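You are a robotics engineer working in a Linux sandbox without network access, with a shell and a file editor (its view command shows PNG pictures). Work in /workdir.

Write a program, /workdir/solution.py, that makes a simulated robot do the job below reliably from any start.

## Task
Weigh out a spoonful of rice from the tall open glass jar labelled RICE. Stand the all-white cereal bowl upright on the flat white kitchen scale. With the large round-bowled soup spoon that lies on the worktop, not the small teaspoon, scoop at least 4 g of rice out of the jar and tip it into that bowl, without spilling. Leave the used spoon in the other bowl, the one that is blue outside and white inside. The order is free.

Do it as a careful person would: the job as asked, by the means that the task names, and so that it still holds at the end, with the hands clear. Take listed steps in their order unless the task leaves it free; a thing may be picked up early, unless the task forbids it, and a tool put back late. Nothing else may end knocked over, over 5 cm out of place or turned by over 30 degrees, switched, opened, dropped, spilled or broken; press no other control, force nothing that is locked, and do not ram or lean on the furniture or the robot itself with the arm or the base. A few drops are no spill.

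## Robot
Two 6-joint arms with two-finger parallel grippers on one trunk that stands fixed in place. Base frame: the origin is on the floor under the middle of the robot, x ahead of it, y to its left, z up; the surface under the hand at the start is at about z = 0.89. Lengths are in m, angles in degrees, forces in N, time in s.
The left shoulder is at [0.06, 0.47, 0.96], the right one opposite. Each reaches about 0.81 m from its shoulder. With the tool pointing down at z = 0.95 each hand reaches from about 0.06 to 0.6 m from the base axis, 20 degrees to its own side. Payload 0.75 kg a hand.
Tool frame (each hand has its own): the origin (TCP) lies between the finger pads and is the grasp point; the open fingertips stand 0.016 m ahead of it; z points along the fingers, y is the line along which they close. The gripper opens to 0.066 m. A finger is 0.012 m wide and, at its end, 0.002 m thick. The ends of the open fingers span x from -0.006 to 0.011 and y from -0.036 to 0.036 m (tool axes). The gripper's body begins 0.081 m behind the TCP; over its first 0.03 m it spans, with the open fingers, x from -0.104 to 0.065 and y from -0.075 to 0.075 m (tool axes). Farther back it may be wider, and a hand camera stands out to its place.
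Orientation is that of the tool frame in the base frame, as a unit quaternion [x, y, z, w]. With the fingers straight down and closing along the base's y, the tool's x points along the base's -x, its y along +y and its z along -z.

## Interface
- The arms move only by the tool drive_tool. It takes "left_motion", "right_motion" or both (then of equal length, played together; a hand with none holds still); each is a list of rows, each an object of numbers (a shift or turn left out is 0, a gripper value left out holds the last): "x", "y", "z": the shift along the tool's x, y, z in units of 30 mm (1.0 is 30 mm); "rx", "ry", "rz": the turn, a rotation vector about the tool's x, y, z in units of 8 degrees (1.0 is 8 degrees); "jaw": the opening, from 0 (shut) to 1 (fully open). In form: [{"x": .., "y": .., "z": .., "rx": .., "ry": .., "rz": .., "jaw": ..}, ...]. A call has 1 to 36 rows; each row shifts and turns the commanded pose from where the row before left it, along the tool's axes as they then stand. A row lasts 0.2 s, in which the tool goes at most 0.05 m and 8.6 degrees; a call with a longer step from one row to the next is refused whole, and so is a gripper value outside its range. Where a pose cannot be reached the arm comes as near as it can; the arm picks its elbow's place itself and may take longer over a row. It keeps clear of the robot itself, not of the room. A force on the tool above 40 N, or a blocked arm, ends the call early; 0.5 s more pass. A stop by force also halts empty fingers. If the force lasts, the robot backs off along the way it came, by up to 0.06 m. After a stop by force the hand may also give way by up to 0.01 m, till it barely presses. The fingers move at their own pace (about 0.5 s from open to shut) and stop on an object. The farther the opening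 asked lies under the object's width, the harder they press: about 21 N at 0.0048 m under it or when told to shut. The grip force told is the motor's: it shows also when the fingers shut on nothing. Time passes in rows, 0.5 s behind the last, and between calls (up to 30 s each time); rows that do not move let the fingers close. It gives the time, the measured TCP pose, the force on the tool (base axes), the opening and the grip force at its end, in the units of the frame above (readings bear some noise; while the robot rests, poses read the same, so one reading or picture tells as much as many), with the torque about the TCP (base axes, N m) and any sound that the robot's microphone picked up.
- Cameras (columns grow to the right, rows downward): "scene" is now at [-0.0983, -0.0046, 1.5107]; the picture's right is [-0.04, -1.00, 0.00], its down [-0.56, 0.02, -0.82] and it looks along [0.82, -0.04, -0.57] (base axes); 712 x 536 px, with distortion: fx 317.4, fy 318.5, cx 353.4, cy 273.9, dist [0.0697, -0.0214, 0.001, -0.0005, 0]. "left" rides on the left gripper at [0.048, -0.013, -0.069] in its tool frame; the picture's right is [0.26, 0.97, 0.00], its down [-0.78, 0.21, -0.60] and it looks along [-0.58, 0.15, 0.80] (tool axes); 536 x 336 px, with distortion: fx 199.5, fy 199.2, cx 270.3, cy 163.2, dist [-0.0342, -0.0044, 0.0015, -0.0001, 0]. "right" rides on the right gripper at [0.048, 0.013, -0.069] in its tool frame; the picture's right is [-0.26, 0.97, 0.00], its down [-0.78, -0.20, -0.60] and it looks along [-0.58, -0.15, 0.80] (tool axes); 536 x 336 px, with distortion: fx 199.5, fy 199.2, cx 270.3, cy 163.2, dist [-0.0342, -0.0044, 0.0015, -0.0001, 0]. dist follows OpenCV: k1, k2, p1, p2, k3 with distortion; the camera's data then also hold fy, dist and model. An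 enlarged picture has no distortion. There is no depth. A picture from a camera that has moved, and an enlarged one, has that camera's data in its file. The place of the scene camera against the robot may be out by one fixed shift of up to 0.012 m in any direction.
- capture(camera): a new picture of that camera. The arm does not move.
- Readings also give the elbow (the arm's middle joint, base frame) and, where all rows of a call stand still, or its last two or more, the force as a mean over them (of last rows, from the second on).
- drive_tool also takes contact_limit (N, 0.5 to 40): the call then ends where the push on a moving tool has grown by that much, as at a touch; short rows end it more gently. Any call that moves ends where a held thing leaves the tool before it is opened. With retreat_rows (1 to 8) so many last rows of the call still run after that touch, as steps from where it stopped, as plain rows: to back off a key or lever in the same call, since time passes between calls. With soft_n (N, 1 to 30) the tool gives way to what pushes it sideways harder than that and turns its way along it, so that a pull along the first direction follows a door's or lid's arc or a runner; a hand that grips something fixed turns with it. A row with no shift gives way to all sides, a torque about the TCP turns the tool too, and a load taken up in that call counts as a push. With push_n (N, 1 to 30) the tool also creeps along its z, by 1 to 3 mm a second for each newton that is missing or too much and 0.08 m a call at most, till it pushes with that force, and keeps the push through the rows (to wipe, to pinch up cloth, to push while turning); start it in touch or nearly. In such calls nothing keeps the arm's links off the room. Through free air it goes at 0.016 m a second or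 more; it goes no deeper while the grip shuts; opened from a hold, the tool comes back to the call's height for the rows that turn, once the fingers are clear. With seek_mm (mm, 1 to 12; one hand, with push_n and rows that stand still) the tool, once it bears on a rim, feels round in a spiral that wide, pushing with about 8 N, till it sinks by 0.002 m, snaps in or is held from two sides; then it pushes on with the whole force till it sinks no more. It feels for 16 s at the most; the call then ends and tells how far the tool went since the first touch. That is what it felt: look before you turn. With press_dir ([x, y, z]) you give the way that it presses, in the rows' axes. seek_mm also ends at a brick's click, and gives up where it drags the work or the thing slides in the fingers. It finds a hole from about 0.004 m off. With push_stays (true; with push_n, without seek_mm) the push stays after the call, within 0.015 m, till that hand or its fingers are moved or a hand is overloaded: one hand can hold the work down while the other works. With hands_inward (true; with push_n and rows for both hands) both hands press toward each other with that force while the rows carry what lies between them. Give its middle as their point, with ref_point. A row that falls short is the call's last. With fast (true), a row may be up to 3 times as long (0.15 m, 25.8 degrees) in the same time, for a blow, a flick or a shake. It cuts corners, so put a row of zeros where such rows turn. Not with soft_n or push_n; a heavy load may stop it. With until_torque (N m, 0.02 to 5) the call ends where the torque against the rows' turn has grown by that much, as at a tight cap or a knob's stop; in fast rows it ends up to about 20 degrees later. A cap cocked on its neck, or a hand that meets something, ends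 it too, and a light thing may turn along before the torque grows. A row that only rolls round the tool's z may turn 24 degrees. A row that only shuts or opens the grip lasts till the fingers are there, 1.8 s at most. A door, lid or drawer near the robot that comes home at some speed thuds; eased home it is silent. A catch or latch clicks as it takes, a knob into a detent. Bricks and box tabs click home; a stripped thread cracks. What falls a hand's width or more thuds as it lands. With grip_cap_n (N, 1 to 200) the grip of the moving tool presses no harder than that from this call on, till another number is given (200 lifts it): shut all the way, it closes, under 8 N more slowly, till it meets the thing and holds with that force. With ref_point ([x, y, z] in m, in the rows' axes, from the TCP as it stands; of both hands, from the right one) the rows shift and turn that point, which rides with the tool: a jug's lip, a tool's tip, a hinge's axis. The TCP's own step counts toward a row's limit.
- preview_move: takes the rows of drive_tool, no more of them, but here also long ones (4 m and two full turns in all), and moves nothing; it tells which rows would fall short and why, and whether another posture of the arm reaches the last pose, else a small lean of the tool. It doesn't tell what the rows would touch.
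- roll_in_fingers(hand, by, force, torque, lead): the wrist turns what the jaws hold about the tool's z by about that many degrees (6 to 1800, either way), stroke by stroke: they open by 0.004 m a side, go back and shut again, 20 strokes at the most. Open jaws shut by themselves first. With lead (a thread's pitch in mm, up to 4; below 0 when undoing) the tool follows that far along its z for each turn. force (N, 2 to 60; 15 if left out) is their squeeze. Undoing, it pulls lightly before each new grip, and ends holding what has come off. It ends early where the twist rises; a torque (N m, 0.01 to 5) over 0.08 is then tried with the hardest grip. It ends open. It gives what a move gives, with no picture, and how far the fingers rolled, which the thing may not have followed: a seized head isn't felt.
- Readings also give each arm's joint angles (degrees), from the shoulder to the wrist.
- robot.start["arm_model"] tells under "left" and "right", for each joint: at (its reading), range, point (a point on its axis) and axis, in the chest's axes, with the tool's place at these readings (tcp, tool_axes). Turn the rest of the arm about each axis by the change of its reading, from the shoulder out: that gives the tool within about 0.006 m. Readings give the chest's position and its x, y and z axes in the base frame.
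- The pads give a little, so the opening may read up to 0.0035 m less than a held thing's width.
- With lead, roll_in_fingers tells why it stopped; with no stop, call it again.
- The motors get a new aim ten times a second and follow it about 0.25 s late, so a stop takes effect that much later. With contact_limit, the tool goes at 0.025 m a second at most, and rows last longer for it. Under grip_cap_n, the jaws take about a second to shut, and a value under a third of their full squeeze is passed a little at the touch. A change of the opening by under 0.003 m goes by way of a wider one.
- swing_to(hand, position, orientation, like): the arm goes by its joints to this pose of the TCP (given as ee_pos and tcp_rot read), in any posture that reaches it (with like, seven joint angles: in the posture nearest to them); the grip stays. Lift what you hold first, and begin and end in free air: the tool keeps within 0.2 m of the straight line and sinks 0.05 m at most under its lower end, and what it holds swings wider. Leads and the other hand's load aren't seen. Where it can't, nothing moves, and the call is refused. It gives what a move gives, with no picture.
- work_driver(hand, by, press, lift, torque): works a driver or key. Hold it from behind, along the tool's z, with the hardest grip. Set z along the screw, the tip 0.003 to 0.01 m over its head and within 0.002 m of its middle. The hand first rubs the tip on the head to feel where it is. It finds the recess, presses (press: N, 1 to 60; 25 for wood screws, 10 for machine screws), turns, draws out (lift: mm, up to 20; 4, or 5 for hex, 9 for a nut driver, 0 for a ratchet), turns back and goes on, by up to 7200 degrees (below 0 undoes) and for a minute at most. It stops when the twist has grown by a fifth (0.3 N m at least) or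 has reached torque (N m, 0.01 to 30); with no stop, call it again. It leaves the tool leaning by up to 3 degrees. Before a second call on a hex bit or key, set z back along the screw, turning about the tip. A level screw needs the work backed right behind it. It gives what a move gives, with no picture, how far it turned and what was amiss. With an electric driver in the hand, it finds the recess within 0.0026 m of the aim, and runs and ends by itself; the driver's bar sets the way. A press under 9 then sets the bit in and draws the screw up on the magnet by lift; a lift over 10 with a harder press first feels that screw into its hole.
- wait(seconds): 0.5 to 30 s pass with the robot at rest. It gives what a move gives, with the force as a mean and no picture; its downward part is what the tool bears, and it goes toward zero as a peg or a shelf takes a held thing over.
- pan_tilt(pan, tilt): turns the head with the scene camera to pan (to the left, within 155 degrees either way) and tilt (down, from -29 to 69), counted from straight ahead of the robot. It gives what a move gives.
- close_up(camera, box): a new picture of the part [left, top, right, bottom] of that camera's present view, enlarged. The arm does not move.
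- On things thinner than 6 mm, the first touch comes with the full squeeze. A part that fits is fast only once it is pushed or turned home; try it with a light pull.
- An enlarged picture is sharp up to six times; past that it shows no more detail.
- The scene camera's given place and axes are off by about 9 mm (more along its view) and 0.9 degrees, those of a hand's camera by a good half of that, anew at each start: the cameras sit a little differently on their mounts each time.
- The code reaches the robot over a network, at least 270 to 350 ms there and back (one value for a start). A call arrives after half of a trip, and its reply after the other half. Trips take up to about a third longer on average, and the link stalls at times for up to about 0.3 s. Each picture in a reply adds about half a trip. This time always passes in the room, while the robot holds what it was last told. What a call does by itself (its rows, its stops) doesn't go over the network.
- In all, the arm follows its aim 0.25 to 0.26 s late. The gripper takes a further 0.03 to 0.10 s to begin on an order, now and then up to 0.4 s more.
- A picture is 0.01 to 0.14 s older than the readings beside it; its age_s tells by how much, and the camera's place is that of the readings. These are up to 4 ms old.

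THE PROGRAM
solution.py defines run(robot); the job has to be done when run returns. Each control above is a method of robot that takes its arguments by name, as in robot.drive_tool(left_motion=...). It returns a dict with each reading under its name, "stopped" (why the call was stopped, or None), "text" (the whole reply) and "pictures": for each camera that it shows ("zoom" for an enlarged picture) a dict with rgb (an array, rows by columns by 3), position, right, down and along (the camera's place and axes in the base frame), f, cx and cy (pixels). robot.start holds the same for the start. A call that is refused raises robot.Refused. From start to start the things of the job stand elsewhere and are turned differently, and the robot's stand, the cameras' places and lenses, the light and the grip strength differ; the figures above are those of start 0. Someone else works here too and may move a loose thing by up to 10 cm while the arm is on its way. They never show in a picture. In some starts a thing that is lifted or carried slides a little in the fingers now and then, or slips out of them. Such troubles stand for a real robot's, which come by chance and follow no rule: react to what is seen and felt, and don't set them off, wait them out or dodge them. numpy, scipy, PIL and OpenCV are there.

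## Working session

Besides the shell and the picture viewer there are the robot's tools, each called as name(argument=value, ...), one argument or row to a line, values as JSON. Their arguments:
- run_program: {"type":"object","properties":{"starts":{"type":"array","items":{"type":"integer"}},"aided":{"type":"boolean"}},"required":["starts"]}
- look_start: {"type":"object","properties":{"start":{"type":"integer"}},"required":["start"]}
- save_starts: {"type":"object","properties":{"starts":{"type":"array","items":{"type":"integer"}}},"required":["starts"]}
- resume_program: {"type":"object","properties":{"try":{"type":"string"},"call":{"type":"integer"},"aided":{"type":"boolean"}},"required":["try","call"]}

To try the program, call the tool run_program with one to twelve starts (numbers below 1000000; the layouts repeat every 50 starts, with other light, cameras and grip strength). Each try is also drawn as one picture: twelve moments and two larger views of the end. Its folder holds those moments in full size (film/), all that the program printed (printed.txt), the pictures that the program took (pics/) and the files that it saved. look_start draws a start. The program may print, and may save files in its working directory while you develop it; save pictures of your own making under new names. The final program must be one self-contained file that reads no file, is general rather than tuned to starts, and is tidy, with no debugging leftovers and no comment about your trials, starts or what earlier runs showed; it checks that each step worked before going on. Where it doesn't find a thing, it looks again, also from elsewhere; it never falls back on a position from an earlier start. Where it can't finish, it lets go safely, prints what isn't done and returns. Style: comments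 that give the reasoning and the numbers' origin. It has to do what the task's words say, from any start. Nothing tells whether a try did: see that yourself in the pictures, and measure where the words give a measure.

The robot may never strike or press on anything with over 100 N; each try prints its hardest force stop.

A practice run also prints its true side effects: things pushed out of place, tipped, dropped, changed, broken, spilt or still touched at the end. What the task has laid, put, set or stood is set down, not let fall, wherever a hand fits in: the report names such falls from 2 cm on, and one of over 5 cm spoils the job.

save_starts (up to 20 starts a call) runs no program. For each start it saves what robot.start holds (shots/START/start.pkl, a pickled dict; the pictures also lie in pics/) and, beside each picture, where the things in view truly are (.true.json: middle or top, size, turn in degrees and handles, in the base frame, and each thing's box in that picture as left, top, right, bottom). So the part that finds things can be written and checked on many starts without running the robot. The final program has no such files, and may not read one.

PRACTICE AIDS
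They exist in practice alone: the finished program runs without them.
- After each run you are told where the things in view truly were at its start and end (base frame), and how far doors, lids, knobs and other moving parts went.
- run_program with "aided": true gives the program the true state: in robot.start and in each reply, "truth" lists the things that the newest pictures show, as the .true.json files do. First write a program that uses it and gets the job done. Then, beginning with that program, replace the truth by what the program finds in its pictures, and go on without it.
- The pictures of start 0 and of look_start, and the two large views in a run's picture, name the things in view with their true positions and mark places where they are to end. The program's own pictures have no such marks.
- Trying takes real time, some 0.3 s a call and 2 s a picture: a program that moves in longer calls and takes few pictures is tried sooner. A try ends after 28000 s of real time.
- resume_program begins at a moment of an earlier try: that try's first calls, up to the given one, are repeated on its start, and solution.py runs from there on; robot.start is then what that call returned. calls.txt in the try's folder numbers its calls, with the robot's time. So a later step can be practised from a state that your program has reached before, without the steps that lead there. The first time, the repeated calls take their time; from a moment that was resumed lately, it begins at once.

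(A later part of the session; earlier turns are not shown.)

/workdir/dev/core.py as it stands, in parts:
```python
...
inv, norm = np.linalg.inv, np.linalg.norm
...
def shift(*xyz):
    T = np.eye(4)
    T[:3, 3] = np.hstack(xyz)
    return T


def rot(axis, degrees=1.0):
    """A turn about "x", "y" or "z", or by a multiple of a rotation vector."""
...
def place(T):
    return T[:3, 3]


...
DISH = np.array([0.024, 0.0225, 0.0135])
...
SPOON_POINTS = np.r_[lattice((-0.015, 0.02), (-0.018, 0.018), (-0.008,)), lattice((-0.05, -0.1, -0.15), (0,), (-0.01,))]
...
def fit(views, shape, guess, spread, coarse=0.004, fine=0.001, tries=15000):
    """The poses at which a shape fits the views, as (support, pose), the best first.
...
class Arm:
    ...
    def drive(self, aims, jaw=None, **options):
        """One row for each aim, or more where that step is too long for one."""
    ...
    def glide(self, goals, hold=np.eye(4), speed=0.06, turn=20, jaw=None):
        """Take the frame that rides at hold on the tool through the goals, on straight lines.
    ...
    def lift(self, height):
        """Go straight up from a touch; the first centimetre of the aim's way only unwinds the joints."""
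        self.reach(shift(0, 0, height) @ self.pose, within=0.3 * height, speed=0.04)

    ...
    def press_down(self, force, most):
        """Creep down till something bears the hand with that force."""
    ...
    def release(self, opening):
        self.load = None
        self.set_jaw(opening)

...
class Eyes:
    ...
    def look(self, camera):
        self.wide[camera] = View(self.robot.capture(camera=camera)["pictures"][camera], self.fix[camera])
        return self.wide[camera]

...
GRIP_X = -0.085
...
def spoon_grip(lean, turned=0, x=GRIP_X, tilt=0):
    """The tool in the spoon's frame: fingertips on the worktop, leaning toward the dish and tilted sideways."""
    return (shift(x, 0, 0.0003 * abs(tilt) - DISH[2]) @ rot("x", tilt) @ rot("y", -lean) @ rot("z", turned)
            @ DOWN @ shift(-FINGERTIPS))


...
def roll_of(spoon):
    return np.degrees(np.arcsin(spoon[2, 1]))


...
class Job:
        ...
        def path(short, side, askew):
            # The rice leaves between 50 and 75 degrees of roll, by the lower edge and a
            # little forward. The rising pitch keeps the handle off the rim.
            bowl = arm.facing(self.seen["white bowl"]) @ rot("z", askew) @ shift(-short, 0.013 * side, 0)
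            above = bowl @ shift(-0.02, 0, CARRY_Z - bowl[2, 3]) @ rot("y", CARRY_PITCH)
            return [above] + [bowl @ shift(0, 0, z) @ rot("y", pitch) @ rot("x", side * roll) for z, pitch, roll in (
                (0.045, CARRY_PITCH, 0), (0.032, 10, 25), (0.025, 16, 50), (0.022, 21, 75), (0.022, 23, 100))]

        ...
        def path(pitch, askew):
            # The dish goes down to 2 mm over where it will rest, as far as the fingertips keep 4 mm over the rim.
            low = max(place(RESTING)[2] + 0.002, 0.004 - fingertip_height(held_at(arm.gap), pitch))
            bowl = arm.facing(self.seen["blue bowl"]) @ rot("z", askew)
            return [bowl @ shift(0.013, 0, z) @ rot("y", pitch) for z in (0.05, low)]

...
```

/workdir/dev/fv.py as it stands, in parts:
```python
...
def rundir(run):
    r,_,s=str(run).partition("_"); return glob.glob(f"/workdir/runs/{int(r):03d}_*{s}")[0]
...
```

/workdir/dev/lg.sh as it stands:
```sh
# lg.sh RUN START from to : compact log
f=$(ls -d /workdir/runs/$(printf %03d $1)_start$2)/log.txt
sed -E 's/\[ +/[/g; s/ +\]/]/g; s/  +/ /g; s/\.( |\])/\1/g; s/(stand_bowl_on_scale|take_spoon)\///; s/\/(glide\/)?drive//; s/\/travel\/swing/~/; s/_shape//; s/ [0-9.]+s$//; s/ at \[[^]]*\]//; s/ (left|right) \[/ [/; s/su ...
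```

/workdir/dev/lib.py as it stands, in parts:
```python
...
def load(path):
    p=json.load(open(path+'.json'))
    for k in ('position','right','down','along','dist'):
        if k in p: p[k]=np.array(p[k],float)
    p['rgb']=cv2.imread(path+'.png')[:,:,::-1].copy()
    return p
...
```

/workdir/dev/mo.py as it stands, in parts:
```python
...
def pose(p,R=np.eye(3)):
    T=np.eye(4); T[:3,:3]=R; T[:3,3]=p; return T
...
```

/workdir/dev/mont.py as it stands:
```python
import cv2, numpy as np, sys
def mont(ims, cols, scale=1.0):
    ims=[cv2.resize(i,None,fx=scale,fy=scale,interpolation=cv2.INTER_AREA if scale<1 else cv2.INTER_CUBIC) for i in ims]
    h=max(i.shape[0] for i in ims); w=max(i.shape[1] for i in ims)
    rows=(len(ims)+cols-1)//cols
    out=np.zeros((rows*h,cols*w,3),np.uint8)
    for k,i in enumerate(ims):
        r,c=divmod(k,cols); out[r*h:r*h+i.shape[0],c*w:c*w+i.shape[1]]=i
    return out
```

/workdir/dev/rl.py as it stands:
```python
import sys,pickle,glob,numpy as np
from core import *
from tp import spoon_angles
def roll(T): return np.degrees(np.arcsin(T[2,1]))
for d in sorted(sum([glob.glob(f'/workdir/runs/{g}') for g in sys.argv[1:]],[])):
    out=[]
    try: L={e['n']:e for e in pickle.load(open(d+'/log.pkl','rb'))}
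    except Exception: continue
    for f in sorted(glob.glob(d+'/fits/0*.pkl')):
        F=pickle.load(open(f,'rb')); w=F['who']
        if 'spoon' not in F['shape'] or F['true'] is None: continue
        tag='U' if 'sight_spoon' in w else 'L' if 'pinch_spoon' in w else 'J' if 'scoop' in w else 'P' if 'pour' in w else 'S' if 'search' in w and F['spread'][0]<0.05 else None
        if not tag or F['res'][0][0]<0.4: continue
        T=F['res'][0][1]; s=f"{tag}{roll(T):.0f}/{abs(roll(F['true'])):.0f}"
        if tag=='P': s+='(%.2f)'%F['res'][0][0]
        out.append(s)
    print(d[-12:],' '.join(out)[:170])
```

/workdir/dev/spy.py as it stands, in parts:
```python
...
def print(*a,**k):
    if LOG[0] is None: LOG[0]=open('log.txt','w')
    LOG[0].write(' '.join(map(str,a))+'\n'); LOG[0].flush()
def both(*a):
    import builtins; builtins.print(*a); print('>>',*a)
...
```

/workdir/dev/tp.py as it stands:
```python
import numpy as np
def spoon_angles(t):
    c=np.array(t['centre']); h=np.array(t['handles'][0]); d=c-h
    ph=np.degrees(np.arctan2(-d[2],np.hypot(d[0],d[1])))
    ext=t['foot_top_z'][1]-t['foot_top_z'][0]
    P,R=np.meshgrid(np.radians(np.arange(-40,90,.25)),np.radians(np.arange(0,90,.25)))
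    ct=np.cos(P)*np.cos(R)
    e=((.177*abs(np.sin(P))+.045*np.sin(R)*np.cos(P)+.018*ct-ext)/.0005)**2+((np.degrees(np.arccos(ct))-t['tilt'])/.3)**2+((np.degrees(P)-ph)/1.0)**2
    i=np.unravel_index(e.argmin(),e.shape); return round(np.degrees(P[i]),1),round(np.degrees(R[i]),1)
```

run_program(
  starts=[210,216,221,237,242,245,201,203],
  aided=true,
)

```text
start 210: the program ran to its end; ended at 292 s after 153 calls; force stops 0; side effects: none; picture: runs/038_start210/film.png
truly, at the start (base frame, m): cereal bowl middle [0.517, -0.272, 0.921], turned 78.0 degrees; kitchen scale pan top [0.428, 0.03, 0.908], turned -90.0 degrees; soup spoon middle [0.515, 0.401, 0.899], turned 176.0 degrees; rice jar middle [0.394, 0.181, 0.969], turned -85.0 degrees; cereal bowl middle [0.612, 0.24, 0.921], turned -87.0 degrees; kitchen scale middle [0.41, 0.03, 0.899], turned -90.0 degrees; kitchen scale tare button middle [0.324, -0.025, 0.909], slid to -0.0 (shut 0.0, open 0.002)
truly, at the end (base frame, m): cereal bowl middle [0.423, 0.031, 0.939], turned 110.0 degrees; kitchen scale pan top [0.428, 0.03, 0.908], turned -90.0 degrees; soup spoon middle [0.568, 0.258, 0.944], turned -23.0 degrees; rice jar middle [0.394, 0.181, 0.969], turned -85.0 degrees; cereal bowl middle [0.612, 0.24, 0.921], turned -87.0 degrees; over-door hook middle [0.327, -0.728, 0.826], turned -90.0 degrees; tea towel loop middle [0.322, -0.728, 0.797], turned -90.0 degrees
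truly, parts that move: kitchen scale tare button slides from 0 (shut) to 2 (open) mm: -0 at the start, -0 to -0 on the way, -0 at the end; cutlery drawer slides from 0 (shut) to 420 (open) mm: 0 at the start, 0 to 0 on the way, 0 at the end; cloth drawer slides from 0 (shut) to 420 (open) mm: 0 at the start, 0 to 0 on the way, 0 at the end
grams 254
grams 262

start 216: the program ran to its end; ended at 416 s after 215 calls; force stops 0; side effects: none; picture: runs/038_start216/film.png
truly, at the start (base frame, m): cereal bowl middle [0.463, -0.241, 0.921], turned -68.0 degrees; kitchen scale pan top [0.378, -0.02, 0.908], turned -90.0 degrees; soup spoon middle [0.445, 0.351, 0.899], turned -174.0 degrees; rice jar middle [0.347, 0.174, 0.969], turned 86.0 degrees; cereal bowl middle [0.574, 0.212, 0.921], turned -115.0 degrees; kitchen scale tare button middle [0.274, -0.075, 0.909], slid to -0.0 (shut 0.0, open 0.002); kitchen scale middle [0.36, -0.02, 0.899], turned -90.0 degrees
truly, at the end (base frame, m): cereal bowl middle [0.382, -0.014, 0.939], turned -48.0 degrees; kitchen scale pan top [0.378, -0.02, 0.908], turned -90.0 degrees; soup spoon middle [0.531, 0.23, 0.944], turned -24.0 degrees; rice jar middle [0.347, 0.174, 0.969], turned 86.0 degrees; cereal bowl middle [0.575, 0.212, 0.921], turned -115.0 degrees; over-door hook middle [0.277, -0.778, 0.826], turned -90.0 degrees; mug middle [0.61, 0.602, 0.937], turned -90.0 degrees; teaspoon middle [0.52, 0.85, 0.897], turned -90.0 degrees
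truly, parts that move: kitchen scale tare button slides from 0 (shut) to 2 (open) mm: -0 at the start, -0 to -0 on the way, -0 at the end; cutlery drawer slides from 0 (shut) to 420 (open) mm: 0 at the start, 0 to 0 on the way, 0 at the end; cloth drawer slides from 0 (shut) to 420 (open) mm: 0 at the start, 0 to 0 on the way, 0 at the end
grams 254
Setback: the left hand lost its hold
grams 261
grams 267

start 221: the program ran to its end; ended at 723 s after 437 calls; force stops 0; side effects: cutlery tray soup spoon8 on the floor; cutlery tray soup spoon8 was dropped, not set down; picture: runs/038_start221/film.png
truly, at the start (base frame, m): cereal bowl middle [0.452, -0.325, 0.921], turned 141.0 degrees; kitchen scale pan top [0.428, -0.02, 0.908], turned -90.0 degrees; soup spoon middle [0.432, 0.321, 0.899], turned 75.0 degrees; rice jar middle [0.348, 0.153, 0.969], turned -48.0 degrees; cereal bowl middle [0.56, 0.22, 0.921], turned -90.0 degrees; kitchen scale tare button middle [0.324, -0.075, 0.909], slid to -0.0 (shut 0.0, open 0.002); kitchen scale middle [0.41, -0.02, 0.899], turned -90.0 degrees
truly, at the end (base frame, m): cereal bowl middle [0.427, -0.017, 0.939], turned 174.0 degrees; kitchen scale pan top [0.428, -0.02, 0.908], turned -90.0 degrees; rice jar middle [0.348, 0.153, 0.969], turned -48.0 degrees; cereal bowl middle [0.56, 0.22, 0.921], turned -90.0 degrees; over-door hook middle [0.327, -0.778, 0.826], turned -90.0 degrees; tea towel loop middle [0.322, -0.778, 0.797], turned -90.0 degrees
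truly, parts that move: kitchen scale tare button slides from 0 (shut) to 2 (open) mm: -0 at the start, -0 to -0 on the way, -0 at the end; cutlery drawer slides from 0 (shut) to 420 (open) mm: 0 at the start, 0 to 0 on the way, 0 at the end; cloth drawer slides from 0 (shut) to 420 (open) mm: 0 at the start, 0 to 0 on the way, 0 at the end
Setback: the white bowl isn't where it was seen
grams 254
Setback: the left hand lost its hold
grams 254
Setback: the spoon isn't to be seen
grams 254
Setback: the spoon isn't to be seen
grams 254
Setback: the spoon isn't to be seen
grams 254
Setback: the spoon isn't to be seen
grams 254
Setback: the spoon isn't to be seen
grams 254
Setback: the spoon isn't to be seen
grams 254
Setback: the spoon isn't to be seen
grams 254
Setback: the spoon isn't to be seen
grams 254
Setback: the spoon isn't to be seen
grams 254
Setback: the spoon isn't to be seen
Not done: only 0 g of rice are in the white bowl.
Not done: the spoon doesn't lie in the blue bowl.

start 237: the program ran to its end; ended at 304 s after 157 calls; force stops 0; side effects: none; picture: runs/038_start237/film.png
truly, at the start (base frame, m): cereal bowl middle [0.399, -0.402, 0.921], turned 48.0 degrees; kitchen scale pan top [0.378, -0.07, 0.908], turned -90.0 degrees; soup spoon middle [0.462, 0.281, 0.899], turned -173.0 degrees; rice jar middle [0.362, 0.092, 0.969], turned -151.0 degrees; cereal bowl middle [0.566, 0.147, 0.921], turned 167.0 degrees; kitchen scale tare button middle [0.274, -0.125, 0.909], slid to -0.0 (shut 0.0, open 0.002); kitchen scale middle [0.36, -0.07, 0.899], turned -90.0 degrees; mug middle [0.61, 0.552, 0.937], turned -90.0 degrees
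truly, at the end (base frame, m): cereal bowl middle [0.378, -0.065, 0.939], turned 80.0 degrees; kitchen scale pan top [0.378, -0.07, 0.908], turned -90.0 degrees; soup spoon middle [0.527, 0.176, 0.944], turned -37.0 degrees; rice jar middle [0.362, 0.092, 0.969], turned -151.0 degrees; cereal bowl middle [0.566, 0.147, 0.921], turned 167.0 degrees; teaspoon middle [0.52, 0.8, 0.897], turned -90.0 degrees; over-door hook middle [0.277, -0.828, 0.826], turned -90.0 degrees; mug middle [0.61, 0.552, 0.937], turned -90.0 degrees
truly, parts that move: kitchen scale tare button slides from 0 (shut) to 2 (open) mm: -0 at the start, -0 to -0 on the way, -0 at the end; cutlery drawer slides from 0 (shut) to 420 (open) mm: 0 at the start, 0 to 0 on the way, 0 at the end; cloth drawer slides from 0 (shut) to 420 (open) mm: 0 at the start, 0 to 0 on the way, 0 at the end
Setback: the white bowl is no longer where it was
grams 254
grams 262

start 242: the program ran to its end; ended at 501 s after 267 calls; force stops 0; side effects: none; picture: runs/038_start242/film.png
truly, at the start (base frame, m): cereal bowl middle [0.449, -0.316, 0.921], turned 70.0 degrees; kitchen scale pan top [0.378, -0.02, 0.908], turned -90.0 degrees; soup spoon middle [0.374, 0.319, 0.899], turned 94.0 degrees; rice jar middle [0.332, 0.157, 0.969], turned -68.0 degrees; cereal bowl middle [0.568, 0.262, 0.921], turned 124.0 degrees; kitchen scale tare button middle [0.274, -0.075, 0.909], slid to -0.0 (shut 0.0, open 0.002); kitchen scale middle [0.36, -0.02, 0.899], turned -90.0 degrees
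truly, at the end (base frame, m): cereal bowl middle [0.388, -0.013, 0.939], turned 103.0 degrees; kitchen scale pan top [0.378, -0.02, 0.908], turned -90.0 degrees; soup spoon middle [0.53, 0.28, 0.944], turned -28.0 degrees; rice jar middle [0.332, 0.157, 0.969], turned -68.0 degrees; cereal bowl middle [0.573, 0.26, 0.921], turned 118.0 degrees; over-door hook middle [0.277, -0.778, 0.826], turned -90.0 degrees; mug middle [0.61, 0.602, 0.937], turned -90.0 degrees; tea towel loop middle [0.272, -0.778, 0.797], turned -90.0 degrees; teaspoon middle [0.52, 0.85, 0.897], turned -90.0 degrees
truly, parts that move: kitchen scale tare button slides from 0 (shut) to 2 (open) mm: -0 at the start, -0 to -0 on the way, -0 at the end; cutlery drawer slides from 0 (shut) to 420 (open) mm: 0 at the start, 0 to 0 on the way, 0 at the end; cloth drawer slides from 0 (shut) to 420 (open) mm: 0 at the start, 0 to 0 on the way, 0 at the end
Setback: the white bowl isn't where it was seen
grams 254
Setback: the left hand lost its hold
grams 254
Setback: the left hand lost its hold
grams 254
grams 261

start 245: the program ran to its end; ended at 269 s after 136 calls; force stops 0; side effects: none; picture: runs/038_start245/film.png
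truly, at the start (base frame, m): cereal bowl middle [0.475, -0.39, 0.921], turned -149.0 degrees; kitchen scale pan top [0.378, -0.07, 0.908], turned -90.0 degrees; soup spoon middle [0.401, 0.294, 0.899], turned -179.0 degrees; rice jar middle [0.284, 0.084, 0.969], turned -93.0 degrees; cereal bowl middle [0.494, 0.161, 0.921], turned 117.0 degrees; kitchen scale tare button middle [0.274, -0.125, 0.909], slid to -0.0 (shut 0.0, open 0.002); kitchen scale middle [0.36, -0.07, 0.899], turned -90.0 degrees
truly, at the end (base frame, m): cereal bowl middle [0.374, -0.072, 0.939], turned -112.0 degrees; kitchen scale pan top [0.378, -0.07, 0.908], turned -90.0 degrees; soup spoon middle [0.452, 0.191, 0.945], turned -39.0 degrees; rice jar middle [0.284, 0.084, 0.969], turned -93.0 degrees; cereal bowl middle [0.494, 0.161, 0.921], turned 117.0 degrees; teaspoon middle [0.52, 0.8, 0.897], turned -90.0 degrees; over-door hook middle [0.277, -0.828, 0.826], turned -90.0 degrees; mug middle [0.61, 0.552, 0.937], turned -90.0 degrees
truly, parts that move: kitchen scale tare button slides from 0 (shut) to 2 (open) mm: -0 at the start, -0 to -0 on the way, -0 at the end; cutlery drawer slides from 0 (shut) to 420 (open) mm: 0 at the start, 0 to 0 on the way, 0 at the end; cloth drawer slides from 0 (shut) to 420 (open) mm: 0 at the start, 0 to 0 on the way, 0 at the end
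grams 254
grams 262

start 201: the program ran to its end; ended at 433 s after 234 calls; force stops 0; side effects: none; picture: runs/038_start201/film.png
truly, at the start (base frame, m): cereal bowl middle [0.494, -0.277, 0.921], turned -108.0 degrees; kitchen scale pan top [0.478, -0.02, 0.908], turned -90.0 degrees; soup spoon middle [0.498, 0.373, 0.899], turned -100.0 degrees; rice jar middle [0.442, 0.142, 0.969], turned -65.0 degrees; cereal bowl middle [0.659, 0.248, 0.921], turned 43.0 degrees; kitchen scale tare button middle [0.374, -0.075, 0.909], slid to -0.0 (shut 0.0, open 0.002); kitchen scale middle [0.46, -0.02, 0.899], turned -90.0 degrees
truly, at the end (base frame, m): cereal bowl middle [0.478, -0.019, 0.939], turned -80.0 degrees; kitchen scale pan top [0.478, -0.02, 0.908], turned -90.0 degrees; soup spoon middle [0.61, 0.276, 0.947], turned -33.0 degrees; rice jar middle [0.442, 0.142, 0.969], turned -65.0 degrees; cereal bowl middle [0.659, 0.248, 0.921], turned 43.0 degrees; over-door hook middle [0.377, -0.778, 0.826], turned -90.0 degrees; tea towel loop middle [0.372, -0.778, 0.797], turned -90.0 degrees
truly, parts that move: kitchen scale tare button slides from 0 (shut) to 2 (open) mm: -0 at the start, -0 to -0 on the way, -0 at the end; cutlery drawer slides from 0 (shut) to 420 (open) mm: 0 at the start, 0 to 0 on the way, 0 at the end; cloth drawer slides from 0 (shut) to 420 (open) mm: 0 at the start, 0 to 0 on the way, 0 at the end; kettle switch turns from 0 (shut) to 14 (open) degrees: 0 at the start, 0 to 0 on the way, 0 at the end
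grams 254
Setback: the spoon is no longer where it was
grams 254
Setback: the left hand lost its hold
grams 254
grams 258
grams 260

start 203: the program ran to its end; ended at 259 s after 137 calls; force stops 0; side effects: none; picture: runs/038_start203/film.png
truly, at the start (base frame, m): cereal bowl middle [0.562, -0.28, 0.921], turned -65.0 degrees; kitchen scale pan top [0.428, -0.02, 0.908], turned -90.0 degrees; soup spoon middle [0.48, 0.35, 0.899], turned -90.0 degrees; rice jar middle [0.369, 0.2, 0.969], turned -160.0 degrees; cereal bowl middle [0.611, 0.247, 0.921], turned -156.0 degrees; kitchen scale tare button middle [0.324, -0.075, 0.909], slid to -0.0 (shut 0.0, open 0.002); kitchen scale middle [0.41, -0.02, 0.899], turned -90.0 degrees; over-door hook middle [0.327, -0.778, 0.826], turned -90.0 degrees; tea towel loop middle [0.322, -0.778, 0.797], turned -90.0 degrees
truly, at the end (base frame, m): cereal bowl middle [0.434, -0.017, 0.939], turned -35.0 degrees; kitchen scale pan top [0.428, -0.02, 0.908], turned -90.0 degrees; soup spoon middle [0.568, 0.266, 0.944], turned -24.0 degrees; rice jar middle [0.369, 0.2, 0.969], turned -160.0 degrees; cereal bowl middle [0.612, 0.246, 0.921], turned -156.0 degrees; over-door hook middle [0.327, -0.778, 0.826], turned -90.0 degrees; tea towel loop middle [0.322, -0.778, 0.797], turned -90.0 degrees
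truly, parts that move: kitchen scale tare button slides from 0 (shut) to 2 (open) mm: -0 at the start, -0 to -0 on the way, -0 at the end; cutlery drawer slides from 0 (shut) to 420 (open) mm: 0 at the start, 0 to 0 on the way, 0 at the end; cloth drawer slides from 0 (shut) to 420 (open) mm: 0 at the start, 0 to 0 on the way, 0 at the end
grams 254
grams 261
```

```bash
cd /workdir/dev; for s in 216 221 242 201; do echo "== $s"; sh lg.sh 38 $s | grep -B4 'lost its hold' | cut -c1-170; done; python3 rl.py '038*'
```

```text
== 216
F40 weigh_out_rice/pour/see_laden_dish/spoon_at laden_spoon ['scene', 'right'] 0.76 moved [0.6 1.4 -0.4] err [5.5 3.8 -1.3] rot [1.9 -1.4 -3.3]
F41 weigh_out_rice/pour/see_laden_dish/spoon_at laden_spoon ['scene', 'right'] 0.71 moved [11 -5.8 26] err [9.7 5.1 -5.2] rot [1.2 9.3 10]
 [114] t=224 weigh_out_rice/pour [323 82 1009] q[78 13 118 -98 66 26] F[0.8 -1.5 5.9] gap 7.2 
 [115] t=226 weigh_out_rice/pour [331 87 1010] q[75 16 126 -122 72 25] F[0.5 -4 6.3] gap 1.7 
>> Setback: the left hand lost its hold
== 221
 [116] t=229 pinch_spoon/lift/reach [403 336 917] q[41 -1 135 -71 41 97] F[1.3 0.1 -10] gap 7.5 
 [117] t=230 pinch_spoon/lift/reach [404 335 928] q[41 -3 135 -70 42 95] F[3.4 -1 -9.3] gap 7.5 
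 [118] t=231 glide [404 334 962] q[41 -7 132 -63 45 86] F[1.2 0.6 -10] gap 7.5 
 [119] t=234 weigh_out_rice/scoop/carry~ [252 283 1208] q[46 -47 115 -4 55 3] F[0.5 2.3 6] gap 0.2 stopped (left hand): the held thing left the tool; the commanded pose i
>> Setback: the left hand lost its hold
== 242
 [78] t=145 turn_spoon/pinch_spoon/close_on_handle/press_down [376 311 905] q[28 4 116 -3 56 121] F[-2.3 1.4 7.8] gap 17 
 [79] t=146 turn_spoon/pinch_spoon/close_on_handle [376 311 905] q[28 4 116 -3 56 121] F[-5.3 2.6 3.6] gap 17 
 [80] t=148 turn_spoon/pinch_spoon/close_on_handle/grip/set_jaw [375 311 905] q[28 4 116 -3 56 121] F[-6.5 4.5 0.6] gap 7.3 
 [81] t=149 turn_spoon/pinch_spoon/lift/reach [375 309 928] q[28 2 113 -2 61 120] F[-0.5 -0.6 -9] gap 0.0 
>> Setback: the left hand lost its hold
--
 [150] t=285 pinch_spoon/close_on_handle/press_down [367 318 903] q[10 -7 146 85 28 -116] F[-4.7 5.9 14] gap 15 
 [151] t=286 pinch_spoon/close_on_handle [367 318 903] q[10 -7 146 84 29 -116] F[-1.2 -0.3 4.7] gap 16 
 [152] t=288 pinch_spoon/close_on_handle/grip/set_jaw [367 319 903] q[10 -7 146 84 29 -116] F[1.8 0.6 8.4] gap 8.0 
 [153] t=290 pinch_spoon/lift/reach [365 316 924] q[11 -11 143 71 30 -101] F[0.3 0.1 -9.1] gap 9.2 
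>> Setback: the left hand lost its hold
== 201
 [93] t=166 pinch_spoon/close_on_handle/grip/set_jaw [533 440 917] q[-13 38 73 42 91 -120] F[1.6 2 7.3] gap 7.4 
 [94] t=168 pinch_spoon/lift/reach [532 441 932] q[-13 37 71 42 94 -117] F[-3.9 -1.3 -9.3] gap 7.4 
 [95] t=169 pinch_spoon/lift/reach [534 441 941] q[-13 36 71 42 94 -117] F[16 4.4 -2.7] gap 7.4 
 [96] t=170 glide [535 441 978] q[-13 34 67 43 98 -113] F[-2.7 -0.9 -8.8] gap 0.2 
>> Setback: the left hand lost its hold
038_start201 S-3/0 U-2/3 S-1/2 U-2/2 L-0/2 S1/4 U0/4 L2/4 J7/9 J0/1 J2/1 J1/4 J-1/4 P-5/2(0.55) P1/2(0.41) J-0/5 J0/3 J1/4 J-1/3 J1/3 P7/2(0.51) P9/2(0.43)
038_start203 S19/0 U1/0 L-3/0 J18/19 J1/6 J2/5 J1/2 J11/5 P9/6(0.44) P-23/6(0.42)
038_start210 S-2/0 U-5/0 L-6/0 S-2/0 U2/0 L5/0 J-4/2 J0/2 J-1/1 J0/4 J7/3 P2/3(0.44) P-8/3(0.43)
038_start216 S-2/0 U-4/0 L-4/0 S-4/0 U1/0 L-0/0 J-19/17 J-0/1 J0/3 J0/2 J5/2 P-4/5(0.76) P-2/5(0.71) S-16/13 U-12/13 L-15/13 J-3/4 J1/2 J-3/2 J-2/3 J-3/2 P3/2(0.55)
038_start221 S-3/0 U-5/0 L-5/0 S15/17 U11/17 L12/17
038_start237 S-1/0 U-6/0 L-7/0 S-2/0 U-2/0 L-2/0 J-5/4 J1/7 J1/3 J0/3 J7/3 P-12/6(0.42)
038_start242 S-2/0 U-4/0 L-4/0 S0/4 U-1/4 L1/4 S-0/0 U1/0 L1/0 S-16/13 U-16/13 L-14/13 J-6/4 J1/5 J-1/0 J-3/4 J-2/4
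038_start245 S-1/0 U-2/0 L-3/0 S-2/0 U-5/0 L-3/0 J5/8 J1/3 J1/3 J2/4 J2/4 P-1/4(0.76) P0/4(0.69)
```

```bash
cd /workdir/dev; cat > ho3.py <<'E'
import sys,pickle,core
from core import *
from fv import rundir
from tp import spoon_angles
np.set_printoptions(precision=0,suppress=True,linewidth=200)
L=pickle.load(open(rundir(sys.argv[1])+'/log.pkl','rb')); lo,hi=int(sys.argv[2]),int(sys.argv[3])
for e in L:
    r=e['r']
    if not lo<=e['n']<=hi or 'left_ee_pos' not in r: continue
    s=[t for t in r.get('truth') or [] if t['name']=='soup spoon']
    T=Rotation.from_quat(r['left_tcp_rot']).as_matrix()
    x='' if not s else f"spoon {np.array(s[0]['centre'])*1e3} tilt {s[0]['tilt']} yaw {s[0]['yaw']} p,r {np.array(spoon_angles(s[0]))}"
    snd=[l for l in r['text'].split('\n') if 'sound' in l.lower() or 'hear' in l.lower()]
    print(e['n'],'%.0f'%r['t'],'/'.join(e['who'][2:])[-24:],np.array(r['left_ee_pos'])*1e3,'gap %.1f'%(1000*r['left_finger_gap']),'sq %.0f'%r['left_finger_force'],'troll %.0f'%np.degrees(np.arcsin(T[2,1])),x,snd or '')
E
python3 ho3.py 038_start221 108 122; echo; python3 ho3.py 038_start242 76 84;  echo; python3 ho3.py 038_start242 146 158; echo; python3 ho3.py 038_start201 90 99
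```

```text
108 212 _handle/press_down/drive [403. 337. 907.] gap 26.5 sq 0 troll 11 spoon [438. 344. 899.] tilt 13 yaw 7.0 p,r [-1. 13.] 
109 215 _handle/press_down/drive [404. 337. 904.] gap 26.1 sq 0 troll 11 spoon [438. 344. 899.] tilt 13 yaw 7.0 p,r [-1. 13.] 
110 218 _handle/press_down/drive [404. 337. 904.] gap 26.1 sq 0 troll 11 spoon [438. 344. 899.] tilt 13 yaw 7.0 p,r [-1. 13.] 
111 219 on/close_on_handle/drive [404. 337. 905.] gap 26.7 sq 0 troll 11 spoon [438. 344. 899.] tilt 13 yaw 7.0 p,r [-1. 13.] 
112 221 _on_handle/set_jaw/drive [403. 337. 904.] gap 16.5 sq 0 troll 11 spoon [438. 344. 899.] tilt 13 yaw 7.0 p,r [-1. 13.] 
113 224 _handle/press_down/drive [404. 336. 903.] gap 15.8 sq 0 troll 10 spoon [438. 343. 899.] tilt 6 yaw 7.0 p,r [-0.  6.] 
114 225 on/close_on_handle/drive [404. 336. 904.] gap 16.2 sq 0 troll 11 spoon [438. 343. 899.] tilt 6 yaw 7.0 p,r [-0.  6.] 
115 227 andle/grip/set_jaw/drive [404. 337. 903.] gap 7.5 sq 31 troll 11 spoon [439. 339. 899.] tilt 15 yaw 4.0 p,r [-0. 15.] 
116 229 n/lift/reach/glide/drive [403. 336. 917.] gap 7.5 sq 31 troll 11 spoon [437. 340. 913.] tilt 15 yaw 5.0 p,r [-1. 15.] 
117 230 n/lift/reach/glide/drive [405. 336. 928.] gap 7.5 sq 31 troll 11 spoon [439. 339. 924.] tilt 15 yaw 5.0 p,r [-0. 15.] 
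118 231 take_spoon/glide/drive [405. 335. 962.] gap 7.5 sq 31 troll 11 spoon [438. 340. 958.] tilt 15 yaw 5.0 p,r [-0. 15.] 
119 234 scoop/carry/travel/swing [ 253.  284. 1209.] gap 0.2 sq 24 troll 1 spoon [253. 263.   9.] tilt 17 yaw 154.0 p,r [-1. 17.] ['heard: thud, thud']
120 236 carry/travel/swing/check [ 253.  283. 1208.] gap 0.2 sq 23 troll 1 spoon [253. 263.   9.] tilt 17 yaw 154.0 p,r [-1. 17.] 
121 239 survey/park/travel/swing [ 253.  283. 1207.] gap 0.2 sq 24 troll 1 spoon [253. 263.   9.] tilt 17 yaw 154.0 p,r [-1. 17.] 
122 242 survey/park/travel/swing [ 270.  599. 1196.] gap 0.2 sq 23 troll 0 spoon [253. 263.   9.] tilt 17 yaw 154.0 p,r [-1. 17.] 

76 140 on/close_on_handle/drive [375. 311. 906.] gap 40.0 sq 0 troll -4 spoon [374. 319. 899.] tilt 0 yaw 94.0 p,r [0. 0.] 
77 142 _on_handle/set_jaw/drive [375. 312. 906.] gap 16.8 sq 0 troll -4 spoon [374. 319. 899.] tilt 0 yaw 94.0 p,r [0. 0.] 
78 145 _handle/press_down/drive [376. 311. 906.] gap 17.3 sq 0 troll -4 spoon [374. 319. 899.] tilt 0 yaw 94.0 p,r [0. 0.] 
79 146 on/close_on_handle/drive [376. 311. 906.] gap 17.3 sq 0 troll -4 spoon [374. 319. 899.] tilt 0 yaw 94.0 p,r [0. 0.] 
80 148 andle/grip/set_jaw/drive [376. 311. 906.] gap 7.3 sq 29 troll -4 spoon [374. 319. 899.] tilt 0 yaw 94.0 p,r [-0.  0.] 
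81 149 n/lift/reach/glide/drive [376. 309. 929.] gap 0.0 sq 18 troll -4 spoon [375. 313. 904.] tilt 4 yaw 93.0 p,r [4. 2.] 
82 151 /reach/glide/drive/check [376. 309. 929.] gap 0.0 sq 22 troll -4 spoon [375. 312. 899.] tilt 4 yaw 93.0 p,r [-0.  4.] 
83 153 set_jaw/drive [377. 309. 930.] gap 40.2 sq 0 troll -4 spoon [375. 312. 899.] tilt 4 yaw 93.0 p,r [-0.  4.] 
84 156 rise/drive [ 378.  306. 1049.] gap 40.2 sq 0 troll -4 spoon [375. 312. 899.] tilt 4 yaw 93.0 p,r [-0.  4.] 

146 276 _handle/press_down/drive [366. 316. 904.] gap 39.7 sq 0 troll 1 spoon [385. 297. 899.] tilt 0 yaw -48.0 p,r [0. 0.] 
147 279 _handle/press_down/drive [366. 316. 904.] gap 39.9 sq 0 troll 1 spoon [385. 297. 899.] tilt 0 yaw -48.0 p,r [0. 0.] 
148 280 on/close_on_handle/drive [366. 316. 904.] gap 39.9 sq 0 troll 1 spoon [385. 297. 899.] tilt 0 yaw -48.0 p,r [0. 0.] 
149 282 _on_handle/set_jaw/drive [367. 318. 904.] gap 16.6 sq 1 troll 1 spoon [393. 302. 899.] tilt 13 yaw -54.0 p,r [-1. 13.] 
150 285 _handle/press_down/drive [368. 318. 904.] gap 15.4 sq 0 troll 1 spoon [393. 302. 899.] tilt 13 yaw -54.0 p,r [-1. 13.] 
151 286 on/close_on_handle/drive [367. 318. 904.] gap 16.3 sq 1 troll 1 spoon [393. 302. 899.] tilt 13 yaw -54.0 p,r [-1. 13.] 
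152 288 andle/grip/set_jaw/drive [368. 319. 904.] gap 8.0 sq 29 troll 1 spoon [393. 303. 900.] tilt 15 yaw -52.0 p,r [-1. 15.] 
153 290 n/lift/reach/glide/drive [366. 317. 925.] gap 9.2 sq 0 troll 1 spoon [389. 302. 903.] tilt 12 yaw -55.0 p,r [ 4. 12.] 
154 291 /reach/glide/drive/check [366. 317. 926.] gap 0.0 sq 21 troll 1 spoon [389. 303. 899.] tilt 13 yaw -54.0 p,r [-1. 13.] 
155 293 set_jaw/drive [367. 316. 928.] gap 40.3 sq 0 troll 1 spoon [389. 303. 899.] tilt 13 yaw -54.0 p,r [-1. 13.] 
156 296 rise/drive [ 340.  351. 1037.] gap 40.3 sq 0 troll 1 spoon [389. 303. 899.] tilt 13 yaw -54.0 p,r [-1. 13.] 
157 299 survey/park/travel/swing [ 340.  351. 1038.] gap 40.3 sq 0 troll 1 spoon [389. 303. 899.] tilt 13 yaw -54.0 p,r [-1. 13.] 
158 301 survey/park/travel/swing [ 270.  598. 1197.] gap 40.3 sq 0 troll -0 spoon [389. 303. 899.] tilt 13 yaw -54.0 p,r [-1. 13.] 

90 160 _on_handle/set_jaw/drive [533. 441. 917.] gap 16.4 sq 2 troll -1 spoon [527. 414. 899.] tilt 2 yaw -100.0 p,r [-0.  2.] 
91 163 _handle/press_down/drive [533. 441. 917.] gap 16.2 sq 1 troll -1 spoon [527. 414. 899.] tilt 2 yaw -100.0 p,r [-0.  2.] 
92 164 on/close_on_handle/drive [533. 441. 917.] gap 16.1 sq 0 troll -1 spoon [527. 414. 899.] tilt 2 yaw -100.0 p,r [-0.  2.] 
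93 166 andle/grip/set_jaw/drive [533. 440. 917.] gap 7.4 sq 33 troll -1 spoon [524. 415. 899.] tilt 6 yaw -99.0 p,r [0. 6.] 
94 168 n/lift/reach/glide/drive [533. 441. 933.] gap 7.4 sq 33 troll -2 spoon [522. 415. 915.] tilt 5 yaw -100.0 p,r [0. 5.] 
95 169 n/lift/reach/glide/drive [534. 442. 942.] gap 7.4 sq 34 troll -1 spoon [525. 416. 924.] tilt 6 yaw -100.0 p,r [-1.  6.] 
96 170 take_spoon/glide/drive [535. 441. 978.] gap 0.2 sq 24 troll -1 spoon [525. 424. 899.] tilt 3 yaw -101.0 p,r [-0.  3.] 
97 172 _spoon/glide/drive/check [536. 441. 979.] gap 0.2 sq 24 troll -1 spoon [525. 424. 899.] tilt 4 yaw -101.0 p,r [-0.  4.] 
98 174 set_jaw/drive [536. 441. 980.] gap 39.9 sq 0 troll -1 spoon [525. 424. 899.] tilt 4 yaw -101.0 p,r [-0.  4.] 
99 177 rise/drive [ 545.  486. 1107.] gap 39.9 sq 0 troll 2 spoon [525. 424. 899.] tilt 4 yaw -101.0 p,r [-0.  4.] 
```

```bash
cd /workdir/dev; python3 ho3.py 038_start216 84 126 | grep -v close_up | cut -c1-175
```

```text
84 160 handle/reach/glide/drive [423. 363. 918.] gap 40.0 sq 0 troll 0 spoon [426. 337. 899.] tilt 0 yaw -78.0 p,r [0. 0.] 
85 163 _handle/press_down/drive [426. 364. 904.] gap 39.4 sq 0 troll 1 spoon [426. 337. 899.] tilt 0 yaw -78.0 p,r [0. 0.] 
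86 166 _handle/press_down/drive [426. 364. 904.] gap 39.5 sq 0 troll 1 spoon [426. 337. 899.] tilt 0 yaw -78.0 p,r [0. 0.] 
87 167 on/close_on_handle/drive [426. 364. 904.] gap 39.5 sq 0 troll 1 spoon [426. 337. 899.] tilt 0 yaw -78.0 p,r [0. 0.] 
88 169 _on_handle/set_jaw/drive [427. 364. 904.] gap 17.2 sq 1 troll 1 spoon [434. 338. 899.] tilt 13 yaw -83.0 p,r [-1. 13.] 
89 172 _handle/press_down/drive [427. 364. 904.] gap 16.5 sq 0 troll 1 spoon [434. 338. 899.] tilt 13 yaw -83.0 p,r [-1. 13.] 
90 173 on/close_on_handle/drive [427. 364. 904.] gap 16.8 sq 0 troll 1 spoon [434. 338. 899.] tilt 13 yaw -83.0 p,r [-1. 13.] 
91 175 andle/grip/set_jaw/drive [427. 364. 904.] gap 7.0 sq 32 troll 1 spoon [435. 339. 900.] tilt 15 yaw -81.0 p,r [-1. 15.] 
92 176 n/lift/reach/glide/drive [423. 364. 922.] gap 7.0 sq 32 troll -0 spoon [431. 338. 917.] tilt 16 yaw -81.0 p,r [-1. 16.] 
93 178 n/lift/reach/glide/drive [428. 362. 930.] gap 7.0 sq 32 troll 1 spoon [435. 337. 926.] tilt 15 yaw -81.0 p,r [-0. 15.] 
94 179 take_spoon/glide/drive [428. 364. 964.] gap 7.0 sq 32 troll 1 spoon [435. 338. 960.] tilt 15 yaw -81.0 p,r [-1. 15.] 
95 181 scoop/carry/travel/swing [ 377.  359. 1144.] gap 7.0 sq 33 troll 32 spoon [ 386.  333. 1140.] tilt 16 yaw -82.0 p,r [-0. 16.] 
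96 184 scoop/carry/travel/swing [ 268.  264. 1160.] gap 7.0 sq 32 troll -0 spoon [ 286.  247. 1150.] tilt 17 yaw -47.0 p,r [ 3. 17.] 
97 185 scoop/carry/travel/swing [ 286.  245. 1114.] gap 7.0 sq 32 troll 0 spoon [ 303.  229. 1100.] tilt 21 yaw -47.0 p,r [12. 18.] 
100 190 /scoop/reach/glide/drive [ 290.  220. 1135.] gap 7.0 sq 32 troll 17 spoon [ 303.  215. 1112.] tilt 37 yaw -43.0 p,r [37.  3.] 
103 193 /scoop/reach/glide/drive [ 292.  218. 1134.] gap 7.0 sq 32 troll 18 spoon [ 305.  213. 1111.] tilt 38 yaw -42.0 p,r [36. 14.] 
104 195 t_rice/scoop/glide/drive [ 302.  208. 1109.] gap 7.0 sq 32 troll 14 spoon [ 310.  207. 1083.] tilt 56 yaw -42.0 p,r [56.  4.] 
107 204 t_rice/scoop/glide/drive [ 281.  232. 1099.] gap 7.0 sq 32 troll 20 spoon [ 302.  222. 1083.] tilt 14 yaw -42.0 p,r [13.  6.] 
108 207 t_rice/scoop/glide/drive [ 280.  232. 1140.] gap 7.0 sq 32 troll 19 spoon [ 301.  222. 1126.] tilt 10 yaw -42.0 p,r [10.  0.] 
111 213 e/pour/carry/glide/drive [ 305.   93. 1119.] gap 7.0 sq 32 troll 18 spoon [ 324.   79. 1105.] tilt 10 yaw -53.0 p,r [8. 5.] 
114 224 ut_rice/pour/glide/drive [ 323.   82. 1010.] gap 7.2 sq 32 troll 73 spoon [ 352.   75. 1002.] tilt 77 yaw -53.0 p,r [19. 76.] 
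115 226 ut_rice/pour/glide/drive [ 332.   87. 1010.] gap 1.7 sq 32 troll 56 spoon [ 355.   78. 1002.] tilt 40 yaw -59.0 p,r [30. 28.] 
116 228 e/pour/glide/drive/check [ 332.   88. 1010.] gap 2.1 sq 32 troll 56 spoon [ 355.   79. 1002.] tilt 40 yaw -58.0 p,r [29. 28.] 
117 230 rise/drive [ 251.  116. 1080.] gap 1.5 sq 32 troll 54 spoon [ 275.  108. 1070.] tilt 43 yaw -55.0 p,r [33. 29.] 
118 232 _spoon_back/travel/swing [ 250.  174. 1186.] gap 1.5 sq 32 troll 69 spoon [ 274.  162. 1179.] tilt 26 yaw -61.0 p,r [18. 19.] 
119 238 _spoon_back/travel/swing [ 372.  460. 1170.] gap 1.5 sq 32 troll 35 spoon [ 387.  437. 1163.] tilt 57 yaw -63.0 p,r [13. 56.] 
120 239 _spoon_back/travel/swing [420. 363. 973.] gap 1.4 sq 32 troll -0 spoon [423. 339. 964.] tilt 95 yaw -91.0 p,r [26. 90.] 
121 241 t_spoon_back/glide/drive [424. 360. 934.] gap 1.5 sq 32 troll 0 spoon [428. 335. 928.] tilt 92 yaw -89.0 p,r [14. 90.] 
122 244 on_down/press_down/drive [424. 359. 924.] gap 1.5 sq 32 troll 0 spoon [428. 335. 920.] tilt 91 yaw -89.0 p,r [ 6. 90.] 
123 247 on_down/press_down/drive [424. 360. 915.] gap 1.5 sq 32 troll 0 spoon [428. 335. 912.] tilt 89 yaw -89.0 p,r [-0. 89.] 
124 250 on_down/press_down/drive [424. 359. 906.] gap 1.5 sq 32 troll 0 spoon [429. 335. 905.] tilt 88 yaw -89.0 p,r [-7. 88.] 
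125 253 on_down/press_down/drive [424. 359. 906.] gap 1.9 sq 31 troll 0 spoon [429. 334. 905.] tilt 88 yaw -89.0 p,r [-7. 88.] 
126 254 wn/release/set_jaw/drive [424. 359. 904.] gap 39.8 sq 0 troll 0 spoon [420. 332. 899.] tilt 13 yaw -101.0 p,r [-1. 13.] 
```

```bash
cd /workdir/dev; python3 - <<'E'
import pickle,glob,numpy as np
np.set_printoptions(precision=0,suppress=True)
for d in sorted(glob.glob('/workdir/runs/0*')):
    try: L=pickle.load(open(d+'/log.pkl','rb'))
    except Exception: continue
    if not L or not isinstance(L[0],dict) or 'r' not in L[0]: continue
    for side in('left','right'):
        held=None
        for e in L:
            r=e['r']
            if side+'_finger_gap' not in r: continue
            g,f=r[side+'_finger_gap'],r[side+'_finger_force']
            w=e.get('who',[])
            if 'grip' in w and side+'_motion' in e['kw']: held=(r['t'],np.array(r[side+'_ee_pos']),g); last=r; continue
            if held and ('release' in w or 'set_jaw' in w) and side+'_motion' in e['kw']: held=None
            if held and (g<0.0010 or f<5 or g<0.4*held[2]):
                print(d[-14:],side,e['n'],'/'.join(w[2:])[-40:],'gap %.1f f %.0f'%(g*1e3,f),'dt %.0f..%.0f'%(last['t']-held[0],r['t']-held[0]),'dz %.0f..%.0f'%(1e3*(last[side+'_ee_pos'][2]-held[1][2]),1e3*(r[side+'_ee_pos'][2]-held[1][2])))
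                held=None
            last=r
E
```

```text
uns/016_start4 right 19 reach/glide/drive gap 22.5 f 0 dt 0..2 dz 0..58
s/026_start104 left 77 glide/drive gap 0.1 f 24 dt 2..4 dz 14..51
s/026_start114 left 115 glide/drive gap 8.9 f 0 dt 2..3 dz 21..56
s/026_start114 right 19 stand_bowl_on_scale/reach/glide/drive gap 3.8 f 33 dt 0..2 dz 0..48
s/026_start127 right 20 stand_bowl_on_scale/reach/glide/drive gap 3.5 f 30 dt 2..7 dz 48..48
s/027_start189 left 100 weigh_out_rice/scoop/glide/drive gap 1.9 f 30 dt 23..33 dz 201..195
s/028_start134 left 120 ay_spoon_in_blue_bowl/carry/travel/swing gap 1.7 f 33 dt 60..65 dz 252..133
s/029_start111 right 20 stand_bowl_on_scale/reach/glide/drive gap 3.1 f 32 dt 2..6 dz 47..48
s/037_start100 left 98 rn_spoon/put_spoon_down/press_down/drive gap 1.9 f 26 dt 8..11 dz 5..-2
s/038_start201 left 96 take_spoon/glide/drive gap 0.2 f 24 dt 3..4 dz 24..61
s/038_start216 left 115 weigh_out_rice/pour/glide/drive gap 1.7 f 32 dt 49..52 dz 106..106
s/038_start221 left 119 weigh_out_rice/scoop/carry/travel/swing gap 0.2 f 24 dt 4..7 dz 59..306
s/038_start242 left 81 spoon/pinch_spoon/lift/reach/glide/drive gap 0.0 f 18 dt 0..2 dz 0..23
s/038_start242 left 153 spoon/pinch_spoon/lift/reach/glide/drive gap 9.2 f 0 dt 0..2 dz 0..21
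```

View /workdir/runs/038_start221/film.png

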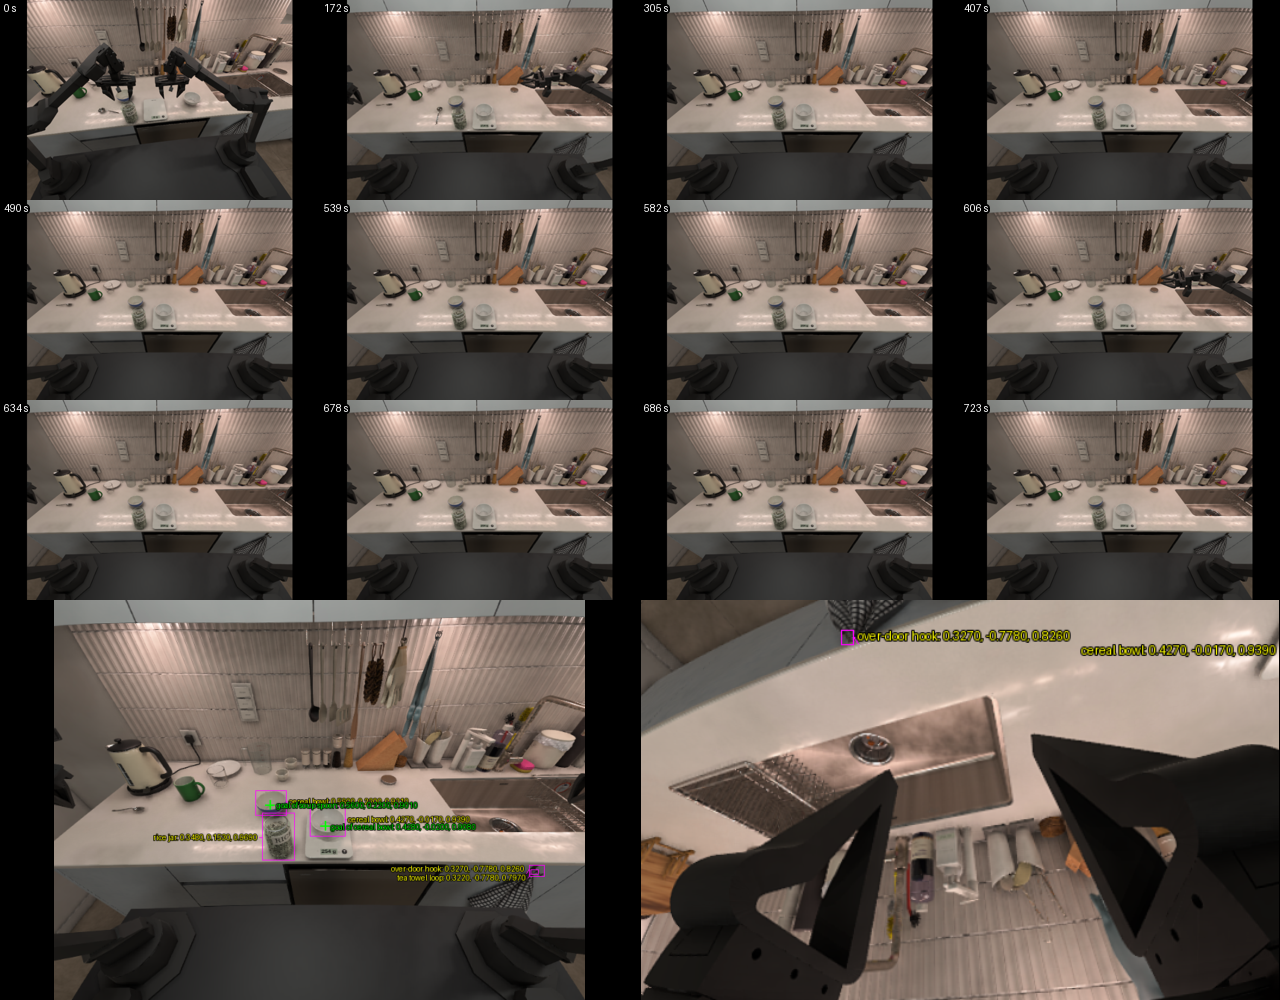

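```bash
cd /workdir/dev; cat > x1.py <<'E'
import spy,core
from core import *
from spy import print
from tp import spoon_angles
def body(robot):
    job=Job(robot); arm=job.left; arm.heading=np.array([0,1,1,0,0,0.])
    def st(tag):
        s=[t for t in robot.truth if t['name']=='soup spoon']
        spy.both(tag,'gap %.1f'%(arm.gap*1e3),'troll %.0f'%roll_of(arm.pose),np.round(place(arm.pose)*1e3), s and (np.round(np.array(s[0]['centre'])*1e3), s[0]['yaw'],spoon_angles(s[0])))
    grip=min((spoon_grip(l,t) for l in (-20,0,20,34,40,46,52) for t in (0,180)),key=lambda g:-(arm.pose@inv(g))[2,2]+(0.01 if g[1,1]<0 else 0))
    def askew():
        nominal=arm.pose@inv(grip)
        res=core.fit([job.eyes.look('left')],spoon_shape,nominal,(0.012,0.01,0.01,35,8,8),tries=30000)
        spy.both('askew',[(round(s,2),round(roll_of(inv(nominal)@T))) for s,T in res[:4]])
        return roll_of(inv(nominal)@res[0][1])
    st('start')
    for k in range(2):
        a=askew()
        if k==0 and SIGN: a=SIGN
        arm.release(0.25); st('released')
        tips=shift(GRIP_X,0,-DISH[2])
        arm.glide([arm.pose@inv(grip)@tips@rot('x',a)@inv(tips)@grip],turn=12); st('turned')
        arm.press_down(4,0.04); st('pressed')
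        arm.drive([shift(0,0,0.003)@arm.aim]); arm.grip(SPOON_POINTS); st('gripped')
        if k==0:
            askew(); arm.lift(0.025); st('lifted'); askew(); arm.press_down(2,0.08); break
SIGN=0
E
cat > ../solution.py <<'E'
import sys; sys.path.insert(0,'/workdir/dev')
import spy,x1
x1.SIGN=-16
def run(robot): spy.run(robot,x1.body)
E
```

```text
(no output)
```

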